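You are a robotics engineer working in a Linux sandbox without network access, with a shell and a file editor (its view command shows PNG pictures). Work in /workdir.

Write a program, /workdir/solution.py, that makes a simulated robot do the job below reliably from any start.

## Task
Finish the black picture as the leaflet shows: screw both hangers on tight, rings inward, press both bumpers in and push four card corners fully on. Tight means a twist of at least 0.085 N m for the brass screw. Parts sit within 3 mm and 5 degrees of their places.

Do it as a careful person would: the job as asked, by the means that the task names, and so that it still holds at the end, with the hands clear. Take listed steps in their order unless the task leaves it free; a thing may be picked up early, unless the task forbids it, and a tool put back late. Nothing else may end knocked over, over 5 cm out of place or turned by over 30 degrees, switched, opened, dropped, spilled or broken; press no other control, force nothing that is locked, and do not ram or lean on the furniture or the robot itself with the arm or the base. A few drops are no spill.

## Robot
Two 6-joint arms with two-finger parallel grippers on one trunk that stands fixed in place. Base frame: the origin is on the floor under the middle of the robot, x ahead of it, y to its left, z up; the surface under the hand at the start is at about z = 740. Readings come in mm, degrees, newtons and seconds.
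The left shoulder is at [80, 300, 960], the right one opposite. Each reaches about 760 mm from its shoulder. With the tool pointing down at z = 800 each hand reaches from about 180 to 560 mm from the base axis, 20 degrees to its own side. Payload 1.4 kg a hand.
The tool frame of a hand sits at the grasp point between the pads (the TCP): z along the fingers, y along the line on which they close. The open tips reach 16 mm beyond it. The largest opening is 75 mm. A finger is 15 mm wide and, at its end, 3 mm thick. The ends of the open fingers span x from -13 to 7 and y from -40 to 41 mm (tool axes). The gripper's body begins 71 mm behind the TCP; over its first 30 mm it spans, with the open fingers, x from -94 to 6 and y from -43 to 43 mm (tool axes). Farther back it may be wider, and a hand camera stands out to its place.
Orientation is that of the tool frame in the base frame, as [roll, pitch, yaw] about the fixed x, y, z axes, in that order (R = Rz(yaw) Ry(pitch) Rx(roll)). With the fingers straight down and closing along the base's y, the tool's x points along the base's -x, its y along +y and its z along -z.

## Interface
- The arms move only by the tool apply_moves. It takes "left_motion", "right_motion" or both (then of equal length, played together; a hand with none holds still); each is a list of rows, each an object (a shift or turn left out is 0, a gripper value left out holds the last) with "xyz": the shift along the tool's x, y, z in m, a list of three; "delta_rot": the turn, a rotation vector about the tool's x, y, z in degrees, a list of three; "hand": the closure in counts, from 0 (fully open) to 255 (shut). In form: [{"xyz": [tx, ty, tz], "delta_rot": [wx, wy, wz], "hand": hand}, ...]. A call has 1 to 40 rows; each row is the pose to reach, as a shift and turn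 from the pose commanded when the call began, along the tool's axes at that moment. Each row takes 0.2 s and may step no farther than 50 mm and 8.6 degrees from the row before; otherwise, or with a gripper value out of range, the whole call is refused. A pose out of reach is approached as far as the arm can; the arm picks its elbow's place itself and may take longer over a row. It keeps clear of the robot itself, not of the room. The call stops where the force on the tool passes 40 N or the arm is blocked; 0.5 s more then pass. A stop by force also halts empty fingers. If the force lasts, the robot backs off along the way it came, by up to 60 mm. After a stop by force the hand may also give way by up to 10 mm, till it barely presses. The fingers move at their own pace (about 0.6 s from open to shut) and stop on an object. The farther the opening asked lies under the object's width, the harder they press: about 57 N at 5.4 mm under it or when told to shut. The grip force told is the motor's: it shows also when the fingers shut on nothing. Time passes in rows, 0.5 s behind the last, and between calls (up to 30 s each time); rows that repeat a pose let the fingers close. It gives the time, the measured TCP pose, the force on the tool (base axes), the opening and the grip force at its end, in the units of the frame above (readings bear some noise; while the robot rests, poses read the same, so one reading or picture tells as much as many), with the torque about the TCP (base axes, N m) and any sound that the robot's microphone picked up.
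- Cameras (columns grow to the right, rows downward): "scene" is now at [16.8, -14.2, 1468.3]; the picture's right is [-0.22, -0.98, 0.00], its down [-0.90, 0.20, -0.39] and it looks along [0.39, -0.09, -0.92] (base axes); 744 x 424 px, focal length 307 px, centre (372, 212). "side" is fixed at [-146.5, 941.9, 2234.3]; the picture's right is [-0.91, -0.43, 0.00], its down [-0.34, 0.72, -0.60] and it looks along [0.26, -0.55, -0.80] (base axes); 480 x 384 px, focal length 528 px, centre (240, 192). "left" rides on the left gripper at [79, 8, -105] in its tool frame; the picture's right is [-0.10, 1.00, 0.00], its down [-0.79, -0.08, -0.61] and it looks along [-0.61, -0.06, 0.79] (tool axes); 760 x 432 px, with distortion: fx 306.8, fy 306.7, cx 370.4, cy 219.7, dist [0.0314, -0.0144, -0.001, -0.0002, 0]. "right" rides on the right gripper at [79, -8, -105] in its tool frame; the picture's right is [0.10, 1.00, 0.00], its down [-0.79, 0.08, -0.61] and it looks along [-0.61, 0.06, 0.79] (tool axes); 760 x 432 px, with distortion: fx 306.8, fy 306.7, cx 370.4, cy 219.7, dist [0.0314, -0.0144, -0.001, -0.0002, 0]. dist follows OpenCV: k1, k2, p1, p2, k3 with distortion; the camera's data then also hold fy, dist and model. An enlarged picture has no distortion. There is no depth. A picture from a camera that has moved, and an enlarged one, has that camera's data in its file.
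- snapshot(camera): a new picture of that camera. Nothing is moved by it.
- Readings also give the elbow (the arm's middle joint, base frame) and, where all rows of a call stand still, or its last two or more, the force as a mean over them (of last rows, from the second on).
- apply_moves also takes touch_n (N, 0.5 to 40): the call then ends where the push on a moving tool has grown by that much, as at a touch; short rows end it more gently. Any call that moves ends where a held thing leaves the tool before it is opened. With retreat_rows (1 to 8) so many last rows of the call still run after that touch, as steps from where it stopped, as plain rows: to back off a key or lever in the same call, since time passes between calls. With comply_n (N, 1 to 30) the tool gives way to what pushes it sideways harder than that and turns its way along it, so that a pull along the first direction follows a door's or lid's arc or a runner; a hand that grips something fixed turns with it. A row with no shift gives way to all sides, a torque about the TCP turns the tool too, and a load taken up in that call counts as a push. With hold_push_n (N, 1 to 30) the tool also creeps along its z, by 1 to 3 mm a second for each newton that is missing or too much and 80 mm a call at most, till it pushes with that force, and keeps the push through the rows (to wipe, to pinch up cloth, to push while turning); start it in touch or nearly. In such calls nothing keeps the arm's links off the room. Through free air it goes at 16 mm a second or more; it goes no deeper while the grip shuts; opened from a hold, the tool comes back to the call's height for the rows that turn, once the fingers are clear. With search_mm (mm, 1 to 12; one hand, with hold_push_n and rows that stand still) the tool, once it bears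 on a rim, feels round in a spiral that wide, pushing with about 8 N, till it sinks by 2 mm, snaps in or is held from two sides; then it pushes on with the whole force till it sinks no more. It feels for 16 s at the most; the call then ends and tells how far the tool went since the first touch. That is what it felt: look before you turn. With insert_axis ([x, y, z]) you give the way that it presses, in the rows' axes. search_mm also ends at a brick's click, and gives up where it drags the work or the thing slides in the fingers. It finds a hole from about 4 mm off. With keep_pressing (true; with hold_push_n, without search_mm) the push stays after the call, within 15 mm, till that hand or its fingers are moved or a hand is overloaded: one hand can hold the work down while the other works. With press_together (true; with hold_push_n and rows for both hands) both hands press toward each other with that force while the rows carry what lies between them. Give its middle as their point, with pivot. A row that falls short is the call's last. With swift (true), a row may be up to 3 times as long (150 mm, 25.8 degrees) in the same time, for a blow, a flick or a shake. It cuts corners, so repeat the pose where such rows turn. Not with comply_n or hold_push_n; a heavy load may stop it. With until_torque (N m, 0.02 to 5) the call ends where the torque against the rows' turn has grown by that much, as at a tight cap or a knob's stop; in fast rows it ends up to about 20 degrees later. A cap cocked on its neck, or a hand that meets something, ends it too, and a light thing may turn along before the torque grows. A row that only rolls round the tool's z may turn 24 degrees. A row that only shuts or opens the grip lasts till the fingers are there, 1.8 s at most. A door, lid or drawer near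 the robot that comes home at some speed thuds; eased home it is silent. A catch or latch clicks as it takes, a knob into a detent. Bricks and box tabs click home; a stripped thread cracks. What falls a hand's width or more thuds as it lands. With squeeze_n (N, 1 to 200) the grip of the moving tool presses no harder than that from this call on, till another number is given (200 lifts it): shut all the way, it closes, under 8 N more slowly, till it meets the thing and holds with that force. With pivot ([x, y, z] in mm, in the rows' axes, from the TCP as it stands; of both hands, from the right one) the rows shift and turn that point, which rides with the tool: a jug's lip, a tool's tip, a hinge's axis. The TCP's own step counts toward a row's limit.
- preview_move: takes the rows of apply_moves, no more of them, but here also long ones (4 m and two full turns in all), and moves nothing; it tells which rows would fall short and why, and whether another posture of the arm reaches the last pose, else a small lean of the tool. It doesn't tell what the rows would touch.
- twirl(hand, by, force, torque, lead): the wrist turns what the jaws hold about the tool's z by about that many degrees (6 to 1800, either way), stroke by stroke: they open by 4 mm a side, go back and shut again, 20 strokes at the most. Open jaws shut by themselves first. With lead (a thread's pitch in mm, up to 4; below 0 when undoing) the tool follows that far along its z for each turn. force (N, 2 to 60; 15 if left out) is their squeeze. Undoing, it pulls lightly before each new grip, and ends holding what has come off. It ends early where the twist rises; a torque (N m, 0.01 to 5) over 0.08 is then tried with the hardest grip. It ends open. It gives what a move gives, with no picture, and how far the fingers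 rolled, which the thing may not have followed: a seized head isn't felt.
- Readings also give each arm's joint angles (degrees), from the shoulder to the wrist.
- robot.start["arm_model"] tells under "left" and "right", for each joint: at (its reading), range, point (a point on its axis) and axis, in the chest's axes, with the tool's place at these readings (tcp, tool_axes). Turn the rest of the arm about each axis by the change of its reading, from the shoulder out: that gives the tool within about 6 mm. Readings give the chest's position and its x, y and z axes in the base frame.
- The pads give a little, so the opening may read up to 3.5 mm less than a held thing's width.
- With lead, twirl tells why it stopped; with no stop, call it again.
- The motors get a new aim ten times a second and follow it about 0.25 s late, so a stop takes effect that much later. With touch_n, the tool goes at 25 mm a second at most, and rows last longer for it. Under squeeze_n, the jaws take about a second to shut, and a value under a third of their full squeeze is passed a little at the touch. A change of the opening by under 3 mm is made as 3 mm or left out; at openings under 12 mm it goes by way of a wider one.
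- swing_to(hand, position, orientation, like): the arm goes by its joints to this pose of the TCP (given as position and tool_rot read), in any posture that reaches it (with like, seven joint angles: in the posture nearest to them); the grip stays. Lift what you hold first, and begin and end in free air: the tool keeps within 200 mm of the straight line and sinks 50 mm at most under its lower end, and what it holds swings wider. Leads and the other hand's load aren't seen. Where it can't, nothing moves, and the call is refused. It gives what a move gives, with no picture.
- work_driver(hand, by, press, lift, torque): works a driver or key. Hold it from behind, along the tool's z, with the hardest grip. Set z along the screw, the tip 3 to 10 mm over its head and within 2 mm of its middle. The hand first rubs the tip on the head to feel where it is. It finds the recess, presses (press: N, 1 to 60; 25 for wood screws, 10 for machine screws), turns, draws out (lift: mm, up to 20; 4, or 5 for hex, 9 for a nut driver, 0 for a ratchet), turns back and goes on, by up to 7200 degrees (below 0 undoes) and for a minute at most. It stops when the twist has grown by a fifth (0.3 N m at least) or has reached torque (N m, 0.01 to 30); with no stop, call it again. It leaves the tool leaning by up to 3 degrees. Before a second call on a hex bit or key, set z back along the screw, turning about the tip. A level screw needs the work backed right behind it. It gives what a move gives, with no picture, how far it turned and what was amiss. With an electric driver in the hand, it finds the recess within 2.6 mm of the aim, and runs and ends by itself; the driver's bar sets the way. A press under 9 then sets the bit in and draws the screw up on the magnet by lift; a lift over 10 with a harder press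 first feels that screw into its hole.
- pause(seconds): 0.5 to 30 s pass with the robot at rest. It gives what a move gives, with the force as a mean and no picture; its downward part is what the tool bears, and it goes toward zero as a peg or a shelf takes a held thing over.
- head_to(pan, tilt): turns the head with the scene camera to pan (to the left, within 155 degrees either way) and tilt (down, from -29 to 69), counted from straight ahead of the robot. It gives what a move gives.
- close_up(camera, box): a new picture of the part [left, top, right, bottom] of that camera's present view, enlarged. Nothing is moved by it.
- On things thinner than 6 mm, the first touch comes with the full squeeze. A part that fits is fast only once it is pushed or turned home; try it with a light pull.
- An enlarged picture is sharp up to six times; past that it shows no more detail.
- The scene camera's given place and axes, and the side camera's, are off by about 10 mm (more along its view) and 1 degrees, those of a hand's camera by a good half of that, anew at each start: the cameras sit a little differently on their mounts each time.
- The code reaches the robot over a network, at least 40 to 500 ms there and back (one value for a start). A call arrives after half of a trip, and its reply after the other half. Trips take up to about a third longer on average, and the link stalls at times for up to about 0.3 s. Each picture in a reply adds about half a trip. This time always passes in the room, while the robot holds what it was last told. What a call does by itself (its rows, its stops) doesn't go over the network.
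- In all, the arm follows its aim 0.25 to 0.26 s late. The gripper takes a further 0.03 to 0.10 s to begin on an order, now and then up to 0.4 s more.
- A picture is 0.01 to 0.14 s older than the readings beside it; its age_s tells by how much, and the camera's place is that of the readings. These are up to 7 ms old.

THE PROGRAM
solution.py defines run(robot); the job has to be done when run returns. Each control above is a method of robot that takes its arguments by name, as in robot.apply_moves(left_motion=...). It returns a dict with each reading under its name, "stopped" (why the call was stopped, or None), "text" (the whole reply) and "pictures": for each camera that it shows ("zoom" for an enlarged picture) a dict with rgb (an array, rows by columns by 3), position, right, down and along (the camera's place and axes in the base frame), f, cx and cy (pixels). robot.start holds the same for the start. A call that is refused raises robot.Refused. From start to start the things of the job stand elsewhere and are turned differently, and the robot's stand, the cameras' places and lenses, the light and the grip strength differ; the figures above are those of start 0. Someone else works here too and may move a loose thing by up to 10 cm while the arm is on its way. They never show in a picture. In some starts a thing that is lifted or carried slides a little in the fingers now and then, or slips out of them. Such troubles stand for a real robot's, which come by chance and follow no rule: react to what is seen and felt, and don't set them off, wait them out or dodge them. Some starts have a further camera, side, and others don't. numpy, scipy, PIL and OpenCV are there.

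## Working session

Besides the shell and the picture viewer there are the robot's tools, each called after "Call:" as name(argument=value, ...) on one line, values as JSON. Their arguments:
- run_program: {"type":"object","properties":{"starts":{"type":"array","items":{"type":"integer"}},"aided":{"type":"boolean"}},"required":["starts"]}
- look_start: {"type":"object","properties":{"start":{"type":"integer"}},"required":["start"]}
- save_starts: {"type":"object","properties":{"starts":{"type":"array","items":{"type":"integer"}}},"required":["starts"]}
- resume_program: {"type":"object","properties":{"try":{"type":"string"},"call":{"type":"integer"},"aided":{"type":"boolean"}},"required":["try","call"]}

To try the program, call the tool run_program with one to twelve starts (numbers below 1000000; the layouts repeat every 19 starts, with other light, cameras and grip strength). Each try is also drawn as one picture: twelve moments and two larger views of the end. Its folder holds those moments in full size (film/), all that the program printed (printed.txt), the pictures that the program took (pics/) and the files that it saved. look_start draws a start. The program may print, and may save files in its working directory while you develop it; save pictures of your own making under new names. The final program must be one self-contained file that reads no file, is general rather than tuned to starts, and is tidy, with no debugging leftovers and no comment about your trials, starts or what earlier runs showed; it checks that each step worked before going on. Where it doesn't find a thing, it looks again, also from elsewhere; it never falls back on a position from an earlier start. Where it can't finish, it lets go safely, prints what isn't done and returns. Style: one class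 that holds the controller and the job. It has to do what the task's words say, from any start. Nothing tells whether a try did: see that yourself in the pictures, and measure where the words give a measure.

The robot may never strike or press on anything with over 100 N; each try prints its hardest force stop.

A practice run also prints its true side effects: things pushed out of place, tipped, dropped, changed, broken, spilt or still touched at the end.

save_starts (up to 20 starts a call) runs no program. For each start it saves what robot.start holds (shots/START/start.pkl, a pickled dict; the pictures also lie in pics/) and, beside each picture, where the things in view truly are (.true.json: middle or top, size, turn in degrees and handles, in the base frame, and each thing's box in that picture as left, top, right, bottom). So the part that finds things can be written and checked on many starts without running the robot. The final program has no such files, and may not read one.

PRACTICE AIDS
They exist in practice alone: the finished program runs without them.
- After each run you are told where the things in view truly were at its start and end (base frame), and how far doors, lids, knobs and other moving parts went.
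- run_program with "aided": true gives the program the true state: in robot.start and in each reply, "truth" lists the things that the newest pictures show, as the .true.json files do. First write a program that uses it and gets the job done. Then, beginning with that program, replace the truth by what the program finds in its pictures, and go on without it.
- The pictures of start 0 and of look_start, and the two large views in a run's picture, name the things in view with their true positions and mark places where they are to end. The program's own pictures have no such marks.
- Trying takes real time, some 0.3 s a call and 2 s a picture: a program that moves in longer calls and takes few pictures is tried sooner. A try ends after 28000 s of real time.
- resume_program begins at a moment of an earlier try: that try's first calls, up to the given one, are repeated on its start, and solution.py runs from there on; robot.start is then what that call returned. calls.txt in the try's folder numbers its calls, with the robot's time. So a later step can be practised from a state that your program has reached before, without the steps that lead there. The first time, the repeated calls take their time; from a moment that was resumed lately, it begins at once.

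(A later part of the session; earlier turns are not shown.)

View /workdir/pics/m1.png

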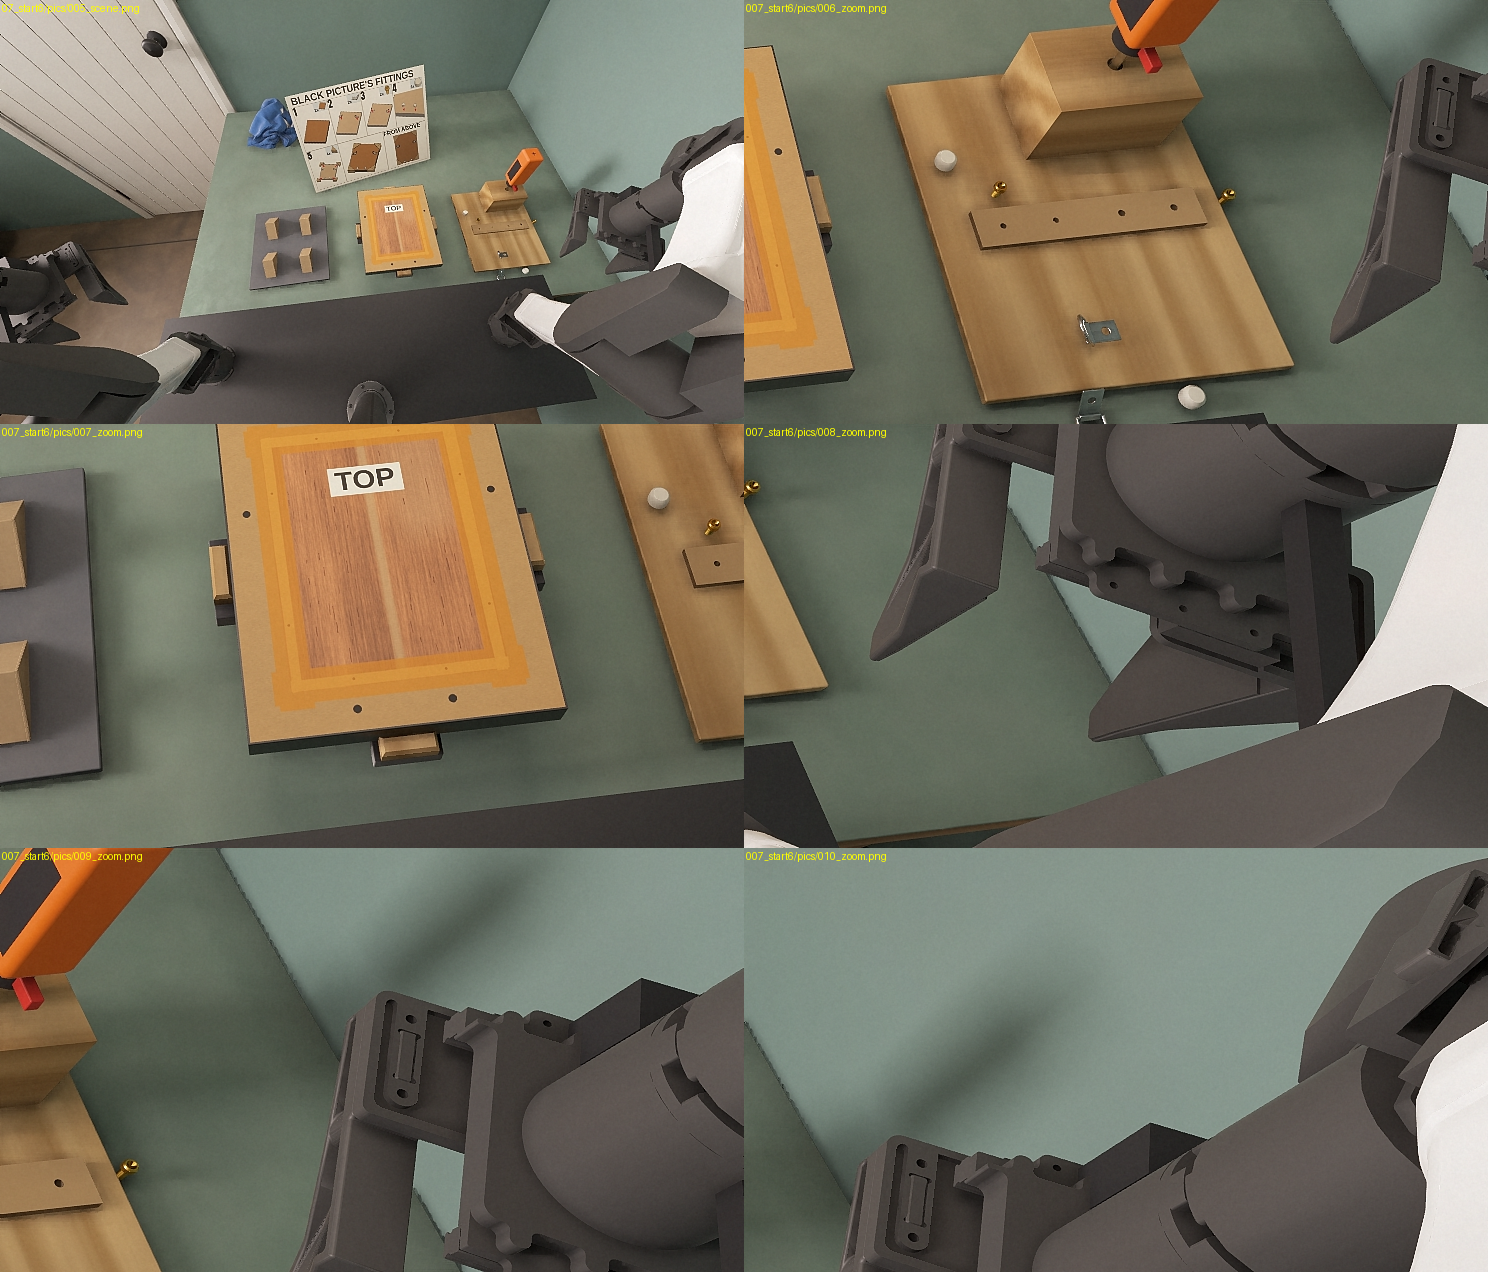

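```bash
cd /workdir && ls -la . src dev runs | head -120 && cat mk.sh && cat src/a_geom.py
```

```text
.:
total 92
drwxr-xr-x  9 agent agent  4096 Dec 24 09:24 .
drwxr-xr-x 22 root  root   4096 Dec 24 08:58 ..
drwxr-xr-x  2 agent agent  4096 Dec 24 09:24 __pycache__
drwxr-xr-x  2 agent agent  4096 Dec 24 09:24 dev
-rw-r--r--  1 agent agent   857 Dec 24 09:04 lst.py
-rwxr-xr-x  1 agent agent   116 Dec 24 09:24 mk.sh
-rw-r--r--  1 agent agent   615 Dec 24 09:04 mont.py
-rw-r--r--  1 agent agent     0 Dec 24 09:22 out.txt
drwxr-xr-x  2 agent agent  4096 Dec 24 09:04 pics
drwxr-xr-x 13 agent agent  4096 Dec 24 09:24 runs
drwxr-xr-x 21 agent agent  4096 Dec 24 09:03 shots
-rw-r--r--  1 agent agent 42896 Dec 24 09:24 solution.py
drwxr-xr-x  2 agent agent  4096 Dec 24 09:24 src
drwxr-xr-x  3 agent agent  4096 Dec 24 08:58 start0

dev:
total 856
drwxr-xr-x 2 agent agent   4096 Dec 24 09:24 .
drwxr-xr-x 9 agent agent   4096 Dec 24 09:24 ..
-rw-r--r-- 1 agent agent   2749 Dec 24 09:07 base0.py
-rw-r--r-- 1 agent agent   2197 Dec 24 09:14 base1.py
-rw-r--r-- 1 agent agent 249593 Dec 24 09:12 cal_004_start0.pkl
-rw-r--r-- 1 agent agent 268101 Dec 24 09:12 cal_004_start18.pkl
-rw-r--r-- 1 agent agent 266301 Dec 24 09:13 cal_004_start19.pkl
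-rw-r--r-- 1 agent agent   2066 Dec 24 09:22 cams5.pkl
-rw-r--r-- 1 agent agent    800 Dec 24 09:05 e1.py
-rw-r--r-- 1 agent agent    934 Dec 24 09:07 e2.py
-rw-r--r-- 1 agent agent   1604 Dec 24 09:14 e3.py
-rw-r--r-- 1 agent agent    758 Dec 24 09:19 e4.py
-rw-r--r-- 1 agent agent    639 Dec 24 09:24 e5.py
-rw-r--r-- 1 agent agent   2013 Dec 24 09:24 hook.py
-rw-r--r-- 1 agent agent   1232 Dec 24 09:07 kin0.py
-rw-r--r-- 1 agent agent   1114 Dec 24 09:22 lib.py
-rw-r--r-- 1 agent agent   3623 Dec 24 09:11 off.py
-rw-r--r-- 1 agent agent    756 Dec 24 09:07 t1.py
-rw-r--r-- 1 agent agent   1145 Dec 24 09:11 t2.py
-rw-r--r-- 1 agent agent   1071 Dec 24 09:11 t3.py
-rw-r--r-- 1 agent agent   1745 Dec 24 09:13 t4.py
-rw-r--r-- 1 agent agent   3473 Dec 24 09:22 t5.py
-rw-r--r-- 1 agent agent   1416 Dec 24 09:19 t6.py
-rw-r--r-- 1 agent agent   1551 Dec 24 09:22 t7.py

runs:
total 52
drwxr-xr-x 13 agent agent 4096 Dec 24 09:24 .
drwxr-xr-x  9 agent agent 4096 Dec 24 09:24 ..
drwxr-xr-x  4 agent agent 4096 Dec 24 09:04 002_start0
drwxr-xr-x  4 agent agent 4096 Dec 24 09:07 003_start0
drwxr-xr-x  4 agent agent 4096 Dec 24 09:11 004_start0
drwxr-xr-x  4 agent agent 4096 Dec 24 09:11 004_start18
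drwxr-xr-x  4 agent agent 4096 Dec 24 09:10 004_start19
drwxr-xr-x  4 agent agent 4096 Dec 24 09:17 005_start0
drwxr-xr-x  4 agent agent 4096 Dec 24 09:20 006_start0
drwxr-xr-x  4 agent agent 4096 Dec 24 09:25 007_start0
drwxr-xr-x  4 agent agent 4096 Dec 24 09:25 007_start3
drwxr-xr-x  4 agent agent 4096 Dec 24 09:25 007_start5
drwxr-xr-x  4 agent agent 4096 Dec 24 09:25 007_start6

src:
total 56
drwxr-xr-x 2 agent agent  4096 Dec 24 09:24 .
drwxr-xr-x 9 agent agent  4096 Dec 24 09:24 ..
-rw-r--r-- 1 agent agent  7251 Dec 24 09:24 a_geom.py
-rw-r--r-- 1 agent agent  3352 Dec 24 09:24 b_shapes.py
-rw-r--r-- 1 agent agent 10271 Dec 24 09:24 c_vision.py
-rw-r--r-- 1 agent agent 13519 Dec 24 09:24 d_motion.py
-rw-r--r-- 1 agent agent  5851 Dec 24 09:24 e_look.py
#!/bin/bash
cd /workdir; cat src/[a-y]_*.py dev/hook.py "$@" > solution.py; python3 -m py_compile solution.py; date
"""Fits hangers, screws, bumpers and card corners to the black picture.

Lengths are in mm and angles in degrees. A pose is a 4 x 4 matrix; most
helpers also take stacks of them.
"""
import itertools
from types import SimpleNamespace as Record

import cv2
import numpy as np
from scipy.optimize import least_squares
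from scipy.sparse.csgraph import dijkstra
from scipy.spatial import ConvexHull
from scipy.spatial.transform import Rotation


# ---------------------------------------------------------------- poses

def turn(axis, degrees):
    """The turn about 'x', 'y' or 'z'."""
    angle = np.radians(degrees)
    i, j = {'x': (1, 2), 'y': (2, 0), 'z': (0, 1)}[axis]
    pose = np.zeros(np.shape(angle) + (4, 4)) + np.eye(4)
    pose[..., i, i] = pose[..., j, j] = np.cos(angle)
    pose[..., j, i] = np.sin(angle)
    pose[..., i, j] = -pose[..., j, i]
    return pose


def shift(x=0.0, y=0.0, z=0.0):
    pose = np.zeros(np.broadcast(x, y, z).shape + (4, 4)) + np.eye(4)
    pose[..., 0, 3], pose[..., 1, 3], pose[..., 2, 3] = x, y, z
    return pose


def pose_of(position, axes):
    pose = shift(*position)
    pose[:3, :3] = Rotation.from_matrix(axes).as_matrix()
    return pose


def twist(step):
    """The pose of a shift and a rotation vector, six numbers in all."""
    pose = shift(*step[:3])
    pose[:3, :3] = cv2.Rodrigues(np.radians(np.array(step[3:], float)))[0]
    return pose


def gap(pose, origin):
    """The shift and rotation vector that lead from origin to pose, in outer axes."""
    rotation = Rotation.from_matrix(pose[..., :3, :3] @ origin[..., :3, :3].swapaxes(-1, -2))
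    return np.concatenate([pose[..., :3, 3] - origin[..., :3, 3], rotation.as_rotvec(degrees=True)], -1)


def stepped(pose, step):
    """The reverse of gap."""
    return shift(*pose[:3, 3]) @ twist(step) @ shift(*-pose[:3, 3]) @ pose


def carry(pose, points):
    """Points, given in the pose's axes, in outer axes."""
    points = np.asarray(points, float)
    if points.ndim == 1:
        return pose[..., :3, :3] @ points + pose[..., :3, 3]
    return points @ pose[..., :3, :3].swapaxes(-1, -2) + pose[..., None, :3, 3]


def norm(vectors):
    return np.linalg.norm(vectors, axis=-1)


def unit(vectors):
    return vectors / np.maximum(norm(vectors), 1e-9)[..., None]


def wrap(degrees):
    return (degrees + 180) % 360 - 180


def heading(pose):
    return np.degrees(np.arctan2(pose[..., 1, 0], pose[..., 0, 0]))


inverse = np.linalg.inv


# ---------------------------------------------------------------- the robot

DOWN = turn('y', 180)
SHOULDER = (60.0, 300.0, 960.0)
SHOULDER_OUT, UPPER_ARM, FOREARM, WRIST = 20.0, 264.0, 252.25, 74.05
FOREARM_BEND = 13.772
WRIST_TO_TCP = np.array([43.97, 0.0, 166.28])
JOINT_LOW = np.array([-148.0, -88, 20, -88, -88, -118])
JOINT_HIGH = np.array([148.0, 118, 175, 88, 88, 118])
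STICTION = np.array([0.2, 0.4, 0.4, 0.25, 0.25, 0.25])
FULL_OPENING = 75.0
SHELF = (shift(20, 0, -850), np.array([195.0, 440, 22]))

# How an arm differs from its readings: six joint offsets, the sag of joints
# 2 to 5, the play of joint 1, the pose of its foot and that of its camera.
OFFSETS, SAG, PLAY, FOOT, MOUNT = slice(0, 6), slice(6, 10), 10, slice(11, 17), slice(17, 23)
FAULT_MEAN = np.r_[np.zeros(6), 0.04, 0.07, 0.65, 0.45, -0.09, np.zeros(12)]
FAULT_SPREAD = np.r_[1.5, 1.5, 1.5, 4, 3, 4, 0.04, 0.08, 0.2, 0.25, 0.03,
                     20, 16, 4, 0.8, 0.8, 0.3, 5, 5, 6, 0.5, 0.5, 0.5]


def arm_frames(side, joints):
    """The tool's pose, the shoulder, the elbow and the pose of the wrist's first link."""
    swing, lift, bend, pitch, lean, roll = np.moveaxis(joints, -1, 0)
    upper = shift(SHOULDER[0], side * SHOULDER[1], SHOULDER[2]) @ turn('z', swing) @ shift(SHOULDER_OUT)
    elbow = upper @ turn('y', lift) @ shift(z=UPPER_ARM)
    wrist = elbow @ turn('y', bend - FOREARM_BEND) @ shift(z=FOREARM) @ turn('y', pitch + FOREARM_BEND - 180)
    tool = wrist @ shift(z=-WRIST) @ turn('x', lean) @ turn('z', roll) @ DOWN @ shift(*WRIST_TO_TCP)
    return tool, upper[..., :3, 3], elbow[..., :3, 3], wrist


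def arm_joints(side, tool):
    """The joint angles for a tool pose; out of reach, they break the limits."""
    hub = carry(tool, -WRIST_TO_TCP) - np.multiply(SHOULDER, (1, side, 1))
    swing = np.degrees(np.arctan2(hub[..., 1], hub[..., 0]))
    local = turn('z', -swing) @ tool @ DOWN
    total = np.arctan2(local[..., 0, 2], local[..., 2, 2])
    lean = -np.arcsin(np.clip(local[..., 1, 2], -1, 1))
    roll = np.arctan2(local[..., 1, 0], local[..., 1, 1])
    out = np.hypot(hub[..., 0], hub[..., 1]) - SHOULDER_OUT + WRIST * np.sin(total)
    up = hub[..., 2] + WRIST * np.cos(total)
    bend = np.arccos(np.clip((out**2 + up**2 - UPPER_ARM**2 - FOREARM**2) / (2 * UPPER_ARM * FOREARM), -1, 1))
    lift = np.arctan2(out, up) - np.arctan2(FOREARM * np.sin(bend), UPPER_ARM + FOREARM * np.cos(bend))
    lift, bend, total, lean, roll = np.degrees([lift, bend + np.radians(FOREARM_BEND), total, lean, roll])
    return np.stack([swing, lift, bend, wrap(total + 180 - lift - bend), lean, roll], -1)


def gravity_torques(side, joints):
    """What the arm's own weight loads on joints 2 to 5, in N m."""
    tool, shoulder, elbow, wrist = arm_frames(side, joints)
    knuckle, hub = wrist[..., :3, 3], carry(tool, -WRIST_TO_TCP)
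    weights = [(14.4, (shoulder + elbow) / 2), (9.6, (elbow + knuckle) / 2), (4.6, knuckle),
               (3.9, carry(wrist, [40, 0, -WRIST])), (7.4, carry(tool, [-35, 0, -90]))]
    torques = []
    for first, pivot, column in ((0, shoulder, 1), (1, elbow, 1), (2, knuckle, 1), (3, hub, 0)):
        moment = sum(weight * (point - pivot) for weight, point in weights[first:]) / 1000
        torques.append(moment[..., 0] * wrist[..., 1, column] - moment[..., 1] * wrist[..., 0, column])
    return np.stack(torques, -1)


def joint_errors(side, faults, joints, slack=0.0):
    """By how much the joints truly lie beyond their readings."""
    errors = np.zeros(np.shape(joints)) + faults[OFFSETS]
    errors[..., 0] += faults[PLAY] * slack
    errors[..., 1:5] += faults[SAG] * gravity_torques(side, joints)
    return errors


def foot_pose(side, faults):
    foot = shift(*np.multiply(SHOULDER, (1, side, 1)))
    return foot @ twist(faults[FOOT]) @ inverse(foot)


def beads(start, end, count, radius):
    """A row of spheres (x, y, z, radius)."""
    return np.c_[np.linspace(start, end, count), np.full(count, float(radius))]


def hand_spheres(side, opening):
    """Spheres in tool axes that cover the fingers, the gripper and its camera."""
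    finger = np.vstack([beads((4.5, 1.5, 13.5), (-5.5, 1.5, 13.5), 3, 2.2), beads((3.5, 2, 7), (-10, 2, 7), 3, 3.2),
                        beads((2.5, 2.5, -1), (-16, 2.5, -1), 3, 4.5), beads((1, 3.5, -12), (-24, 3.5, -12), 3, 6.5),
                        beads((-2, 6, -28), (-36, 6, -28), 3, 10), beads((-5, 10, -52), (-55, 10, -52), 3, 16)])
    finger[:, 1] += opening / 2
    body = [beads((x, -32, -86), (x, 32, -86), 3, 21) for x in (-8, -44, -80)]
    camera = (83, 8 * side, -110)
    return np.vstack([finger, finger * (1, -1, 1, 1), *body, beads((-44, 0, -115), (-44, 0, -175), 3, 38),
                      beads((10, 0, -130), camera, 3, 13), beads(camera, camera, 1, 26)])
```

```bash
cd /workdir && cat src/b_shapes.py src/c_vision.py
```

```text
# ---------------------------------------------------------------- the things

def brick(x, y, z):
    return np.array(list(itertools.product(x, y, z)), float)


def circle(radius, x=0.0, y=0.0, z=0.0, count=24):
    angles = np.arange(count) * 2 * np.pi / count
    return np.c_[x + radius * np.cos(angles), y + radius * np.sin(angles), np.full(count, float(z))]


def lathe(*profile):
    return np.vstack([circle(radius, z=z) for radius, z in profile])


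def wire(points, radius):
    """One round rod for each stretch between the points."""
    rods = []
        across = np.linalg.svd((b - a)[None])[2][1:]
        rim = circle(radius, count=10)[:, :2] @ across
        rods.append(np.vstack([a + rim, b + rim]))
    return rods


def shape(name, pieces, pitch, loops=()):
    """A thing made of convex pieces, with flat loops drawn on it.

    The pitch is the spacing of the points at which its outline is tested.
    """
    points = np.vstack(list(pieces) + list(loops))
    middle = (points.min(0) + points.max(0)) / 2
    spheres = np.c_[points, np.ones(len(points))][::1 + len(points) // 20]
    return Record(name=name, pieces=pieces, loops=loops, pitch=pitch, points=points, spheres=spheres,
                  middle=middle, radius=norm(points - middle).max())


TABLE_Z, BOARD_Z, PICTURE_Z = 740.0, 751.0, 824.0
PICTURE_HALF, PICTURE_THICKNESS = np.array([125.0, 100.0]), 22.0
SCREW_HOLES = ((36.0, 86.0), (36.0, -86.0))
BUMPER_HOLES = ((-110.0, 30.0), (-110.0, -30.0))
QUADRANTS = ((1, 1), (-1, 1), (-1, -1), (1, -1))

# The picture's origin is in the middle of its back, with x toward its top.
PICTURE = shape('picture', [], 5, [np.c_[(PICTURE_HALF - 0.8) * QUADRANTS, np.zeros(4)]]
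                + [circle(2.5, *hole, count=10) for hole in SCREW_HOLES + BUMPER_HOLES])
RING = carry(shift(15, 0, 2) @ turn('y', -60),
             [[0, -10, 0], [12, -10, 0], [19.1, -7.1, 0], [22, 0, 0], [19.1, 7.1, 0], [12, 10, 0], [0, 10, 0]])
HANGER = shape('hanger', [brick((-9, 15), (-7.5, 7.5), (0, 1.2)), brick((13, 17), (-7.5, 7.5), (0, 4))]
               + wire(RING, 1.25), 1.2, [circle(3, z=1.2, count=16), circle(3, count=16)[::-1]])
SCREW = shape('screw', [lathe((2.5, 0), (2.5, 11)), lathe((4.5, 11), (4.5, 14.5), (3.4, 16))], 0.7)
BUMPER = shape('bumper', [lathe((1.5, 0), (2.5, 1.5), (2.5, 7)), lathe((7.5, 7), (7.5, 13.5), (5.3, 15.7))], 1)
CORNER = shape('corner', [np.vstack([brick((-36.8, 36.8), (-13.5, 13.5), (0,)),
                                     brick((-39, 39), (-13.5, 13.5), (2.2,)), brick((0,), (-13.5, 13.5), (41.2,))])], 3)
PARTS_BOARD = shape('parts board', [brick((-130, 130), (-110, 110), (-11, 0))], 8)
CORNER_BOARD = shape('corner board', [brick((-120, 120), (-110, 110), (-11, 0))], 8)
BLOCK = shape('tool block', [brick((-33, 33), (-54, 54), (0, 70))], 4)
DRIVER = shape('driver', [np.vstack([circle(radius, 15 * x, 15 * y, z, 12) for x, y in QUADRANTS
                                     for radius, z in ((2, 94), (6, 98), (6, 216), (2, 220))])], 4)
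FINGER_END = np.array([(6.3, 0, -6), (6.3, 0, 13.2), (4.5, 0, 15), (-5.3, 0, 15), (-24, 0, -6),
                       (5.8, 6, -6), (5.8, 2.3, 13), (4.2, 1.8, 14.7), (-5.3, 1.8, 14.7), (-22, 4, -6)])
FINGERS = shape('fingers', [(FINGER_END + (0, FULL_OPENING / 2, 0)) * (1, sign, 1) for sign in (1, -1)], 0.5)


# ---------------------------------------------------------------- pictures

def view_of(picture, pose):
    """A picture together with the pose of the camera that took it."""
    return Record(image=picture['rgb'].astype(np.float32), pose=pose,
                  focal=np.array([picture['f'], picture.get('fy', picture['f'])], float),
                  centre=np.array([picture['cx'], picture['cy']], float) - 0.5,
                  distortion=np.array(picture.get('dist', np.zeros(5)), float))


def project(view, points):
    local = (points - view.pose[:3, 3]) @ view.pose[:3, :3]
    x, y = np.moveaxis(local[..., :2] / np.maximum(local[..., 2:], 1), -1, 0)
    k1, k2, p1, p2, _ = view.distortion
    square = np.minimum(x * x + y * y, 2.6)
    gain = 1 + k1 * square + k2 * square**2
    bent = [x * gain + 2 * p1 * x * y + p2 * (square + 2 * x * x),
            y * gain + 2 * p2 * x * y + p1 * (square + 2 * y * y)]
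    return np.stack(bent, -1) * view.focal + view.centre


def rays(view, pixels):
    flat = (np.reshape(pixels, (-1, 1, 2)) - view.centre) / view.focal
    flat = cv2.undistortPoints(flat, np.eye(3), view.distortion).reshape(-1, 2)
    return unit(np.c_[flat, np.ones(len(flat))] @ view.pose[:3, :3].T)


def on_level(view, pixels, z):
    """Where the pixels' rays meet the level z."""
    along = rays(view, pixels)
    return view.pose[:3, 3] + along * ((z - view.pose[2, 3]) / along[:, 2])[:, None]


def in_picture(view, pixels, margin=0.0):
    size = np.array(view.image.shape[1::-1])
    return ((pixels >= margin) & (pixels <= size - 1 - margin)).all(-1)


def sample(image, pixels):
    pixels = pixels.astype(np.float32)
    return cv2.remap(image, pixels[..., 0], pixels[..., 1], cv2.INTER_LINEAR, borderMode=cv2.BORDER_REPLICATE)


def blur(image, sigma):
    return cv2.GaussianBlur(image, (0, 0), sigma)


def aimed_view(view, point, reach, grain):
    """The view as by a camera aimed at the point, at grain mm a pixel."""
    along = point - view.pose[:3, 3]
    right = unit(np.cross(view.pose[:3, 1], along))
    axes = np.c_[right, np.cross(unit(along), right), unit(along)]
    half, focal = int(reach / grain), norm(along) / grain
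    row, column = np.mgrid[-half:half + 1, -half:half + 1]
    pixels = project(view, view.pose[:3, 3] + np.dstack([column, row, np.full(row.shape, focal)]) @ axes.T)
    image = sample(blur(view.image, max(0.3, 0.45 * view.focal[0] / focal)), pixels)
    return Record(image=image, pose=pose_of(view.pose[:3, 3], axes), focal=np.full(2, focal),
                  centre=np.full(2, float(half)), distortion=np.zeros(5))


def outline(view, model, pose, coarseness=1.0):
    """Points of the model's outline in this view, with their normals in the picture."""
    starts, ends, owners, hulls = [], [], [], []
    for index, piece in enumerate(model.pieces):
        pixels = project(view, carry(pose, piece))
        order = cv2.convexHull(pixels.astype(np.float32), returnPoints=False).ravel()
        hulls.append(pixels[order])
        starts.append(piece[order])
        ends.append(piece[np.roll(order, -1)])
        owners += [index] * len(order)
    eye = carry(inverse(pose), view.pose[:3, 3])
    for loop in model.loops:
        if unit(np.cross(loop[1] - loop[0], loop[2] - loop[1])) @ unit(eye - loop[0]) > 0.15:
            starts.append(loop)
            ends.append(np.roll(loop, -1, 0))
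            owners += [-1] * len(loop)
    if not starts:
        return np.zeros((0, 3)), np.zeros((0, 2))
    starts, ends, owners = np.vstack(starts), np.vstack(ends), np.array(owners)
    lengths = norm(np.cross(ends - starts, unit(starts - eye))) / (model.pitch * coarseness)
    lengths = np.maximum(lengths, np.where(owners < 0, 1 / coarseness, 1e-6))
    marks = np.arange(0.5, lengths.sum())
    edge = np.searchsorted(np.cumsum(lengths), marks)
    left = (np.cumsum(lengths)[edge] - marks) / lengths[edge]
    points = ends[edge] + (starts - ends)[edge] * left[:, None]
    tangents = unit(project(view, carry(pose, ends)) - project(view, carry(pose, starts)))[edge]
    normals = tangents[:, ::-1] * (1, -1)
    beyond = project(view, carry(pose, points)) + normals * 0.2 * view.focal[0] / norm(eye)
    free = np.ones(len(points), bool)
    for index, hull in enumerate(hulls):
        outward = (np.roll(hull, -1, 0) - hull)[:, ::-1] * (1, -1)
        covered = (beyond @ outward.T < (hull * outward).sum(1)).all(1)
        free &= ~covered | (owners[edge] == index) | (owners[edge] < 0)
    return points[free], normals[free]


def edge_field(image, faint=2.5):
    """Edge directions as complex numbers of the doubled angle, near 1 in size at clear edges."""
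    smooth = blur(image, 0.7)
    slope = (cv2.Sobel(smooth, -1, 1, 0) + 1j * cv2.Sobel(smooth, -1, 0, 1)) / 8
    return (slope**2).sum(2) / ((np.abs(slope)**2).sum(2) + faint**2)


def search(view, model, poses, reach, grain, keep=4):
    """Slides each pose up to reach over its level; gives the best matches as (score, pose)."""
    centre = np.mean([carry(pose, model.middle) for pose in poses], 0)
    near = aimed_view(view, centre, reach + 1.5 * model.radius + 8 * grain, grain)
    field = edge_field(near.image, 6.0).astype(np.complex64)
    span = int(reach / grain)
    windows = np.lib.stride_tricks.sliding_window_view(field, (2 * span + 1, 2 * span + 1))
    matches = []
    for pose in poses:
        points, normals = outline(near, model, pose, 1.6)
        if len(points) < 8:
            continue
        corner = np.clip(np.rint(project(near, carry(pose, points))).astype(int) - span, 0, len(windows) - 1)
        wanted = ((normals[:, 0] - 1j * normals[:, 1])**2).astype(np.complex64)
        scores = np.tensordot(wanted, windows[corner[:, 1], corner[:, 0]], 1).real / len(points)
        row, column = np.unravel_index(scores.argmax(), scores.shape)
        middle = carry(pose, model.middle)
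        found = on_level(near, project(near, middle) + (column - span, row - span), middle[2])[0]
        matches.append((float(scores.max()), shift(*(found - middle)) @ pose))
    return sorted(matches, key=lambda match: -match[0])[:keep]


def nearest_edges(view, pixels, normals, reach):
    """How far along each normal the likeliest edge lies, and how clear it is (0 to 1)."""
    steps = np.arange(-np.ceil(reach) - 1.5, np.ceil(reach) + 1.6, 0.5)
    line = pixels[:, None] + normals[:, None] * steps[:, None]
    side = normals[:, None, ::-1] * (1, -1)
    strips = [sample(view.image, line + side * k) for k in (-1.2, 0, 1.2)]
    profile = sum(strips) / 3
    across = norm(profile[:, 4:] + profile[:, 3:-1] - profile[:, 1:-3] - profile[:, :-4]) / 3
    along = norm(strips[2] - strips[0])[:, 2:-2] / 2.4
    before, here, after = across[:, :-2], across[:, 1:-1], across[:, 2:]
    clear = np.clip((here**2 - along[:, 1:-1]**2) / (here**2 + along[:, 1:-1]**2 + 9), 0, 1)
    merit = clear * np.sqrt(here) * np.exp(-(steps[3:-3] / reach)**2) * ((here >= before) & (here > after))
    best = np.arange(len(pixels)), merit.argmax(1)
    curve = np.minimum(before[best] + after[best] - 2 * here[best], -1e-6)
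    offsets = steps[3:-3][best[1]] + np.clip((before[best] - after[best]) / curve / 4, -0.3, 0.3)
    return offsets, clear[best] * (merit[best] > 0)


def align(view, model, pose, doubt, reaches, hidden=None):
    """Fits the model's outline to the edges in the view.

    The doubt is the covariance of the pose as stepped() moves it; the reaches
    are the search widths in pixels. Gives the pose, its new doubt and the
    share of the outline that lies on clear edges.
    """
    prior, firmness, score = pose, inverse(doubt), 0.0
    for reach in reaches:
        points, normals = outline(view, model, pose)
        pixels = project(view, carry(pose, points))
        seen = in_picture(view, pixels, 3)
        if hidden is not None and seen.any():
            seen &= sample(hidden, pixels[None])[0] == 0
        if seen.sum() < 12:
            return Record(pose=prior, doubt=inverse(firmness), score=0.0, seen=0.0)
        points, normals, pixels = points[seen], normals[seen], pixels[seen]
        offsets, clear = nearest_edges(view, pixels, normals, reach)
        world = carry(pose, points)
        motions = [axis for axis in np.eye(3)] + [np.radians(np.cross(axis, world - pose[:3, 3])) for axis in np.eye(3)]
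        slopes = np.array([((project(view, world + 0.01 * motion) - pixels) * normals).sum(1) * 100
                           for motion in motions]).T
        step, drift = np.zeros(6), gap(pose, prior)
        for width in np.maximum(np.array([1, 0.5, 0.25, 0.15]) * reach, 0.6):
            weights = clear / (1 + ((offsets - slopes @ step) / width)**2)**2 / (2 * width)**2
            doubt = inverse(slopes.T * weights @ slopes + firmness)
            step = doubt @ (slopes.T @ (weights * offsets) - firmness @ drift)
        pose = stepped(pose, step)
        score = np.mean(clear * np.exp(-((offsets - slopes @ step) / 1.5)**2))
    return Record(pose=pose, doubt=doubt, score=score, seen=seen.mean())


def spread(*sigmas):
    return np.diag(np.square(np.array(sigmas, float)))


def whitener(doubt):
    return inverse(np.linalg.cholesky(doubt))


def plan_view(view, z, low, high, grain):
    """The level z as seen from above, with the place of each pixel."""
    x, y = np.meshgrid(np.arange(low[0], high[0], grain), np.arange(low[1], high[1], grain))
    places = np.dstack([x, y, np.full(x.shape, z)])
    pixels = project(view, places)
    return sample(view.image, pixels) * in_picture(view, pixels)[..., None], places


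def tints(image):
    """How much redder than green, and how much greener than blue, each pixel is."""
    red, green, blue = np.moveaxis(np.log(image + 8), -1, 0)
    return red - green, green - blue


def patches(mask, opening=0, least=1):
    """The pixels (column, row) of each patch of the mask, the largest first."""
    mask = mask.astype(np.uint8)
    if opening:
        mask = cv2.morphologyEx(mask, cv2.MORPH_OPEN, np.ones((opening, opening), np.uint8))
    _, labels, stats, _ = cv2.connectedComponentsWithStats(mask)
    return [np.argwhere(labels == label)[:, ::-1] for label in 1 + np.argsort(-stats[1:, 4]) if stats[label, 4] >= least]


ARM_SCATTER = spread(0.35, 0.35, 0.3, 0.12, 0.12, 0.15)
```

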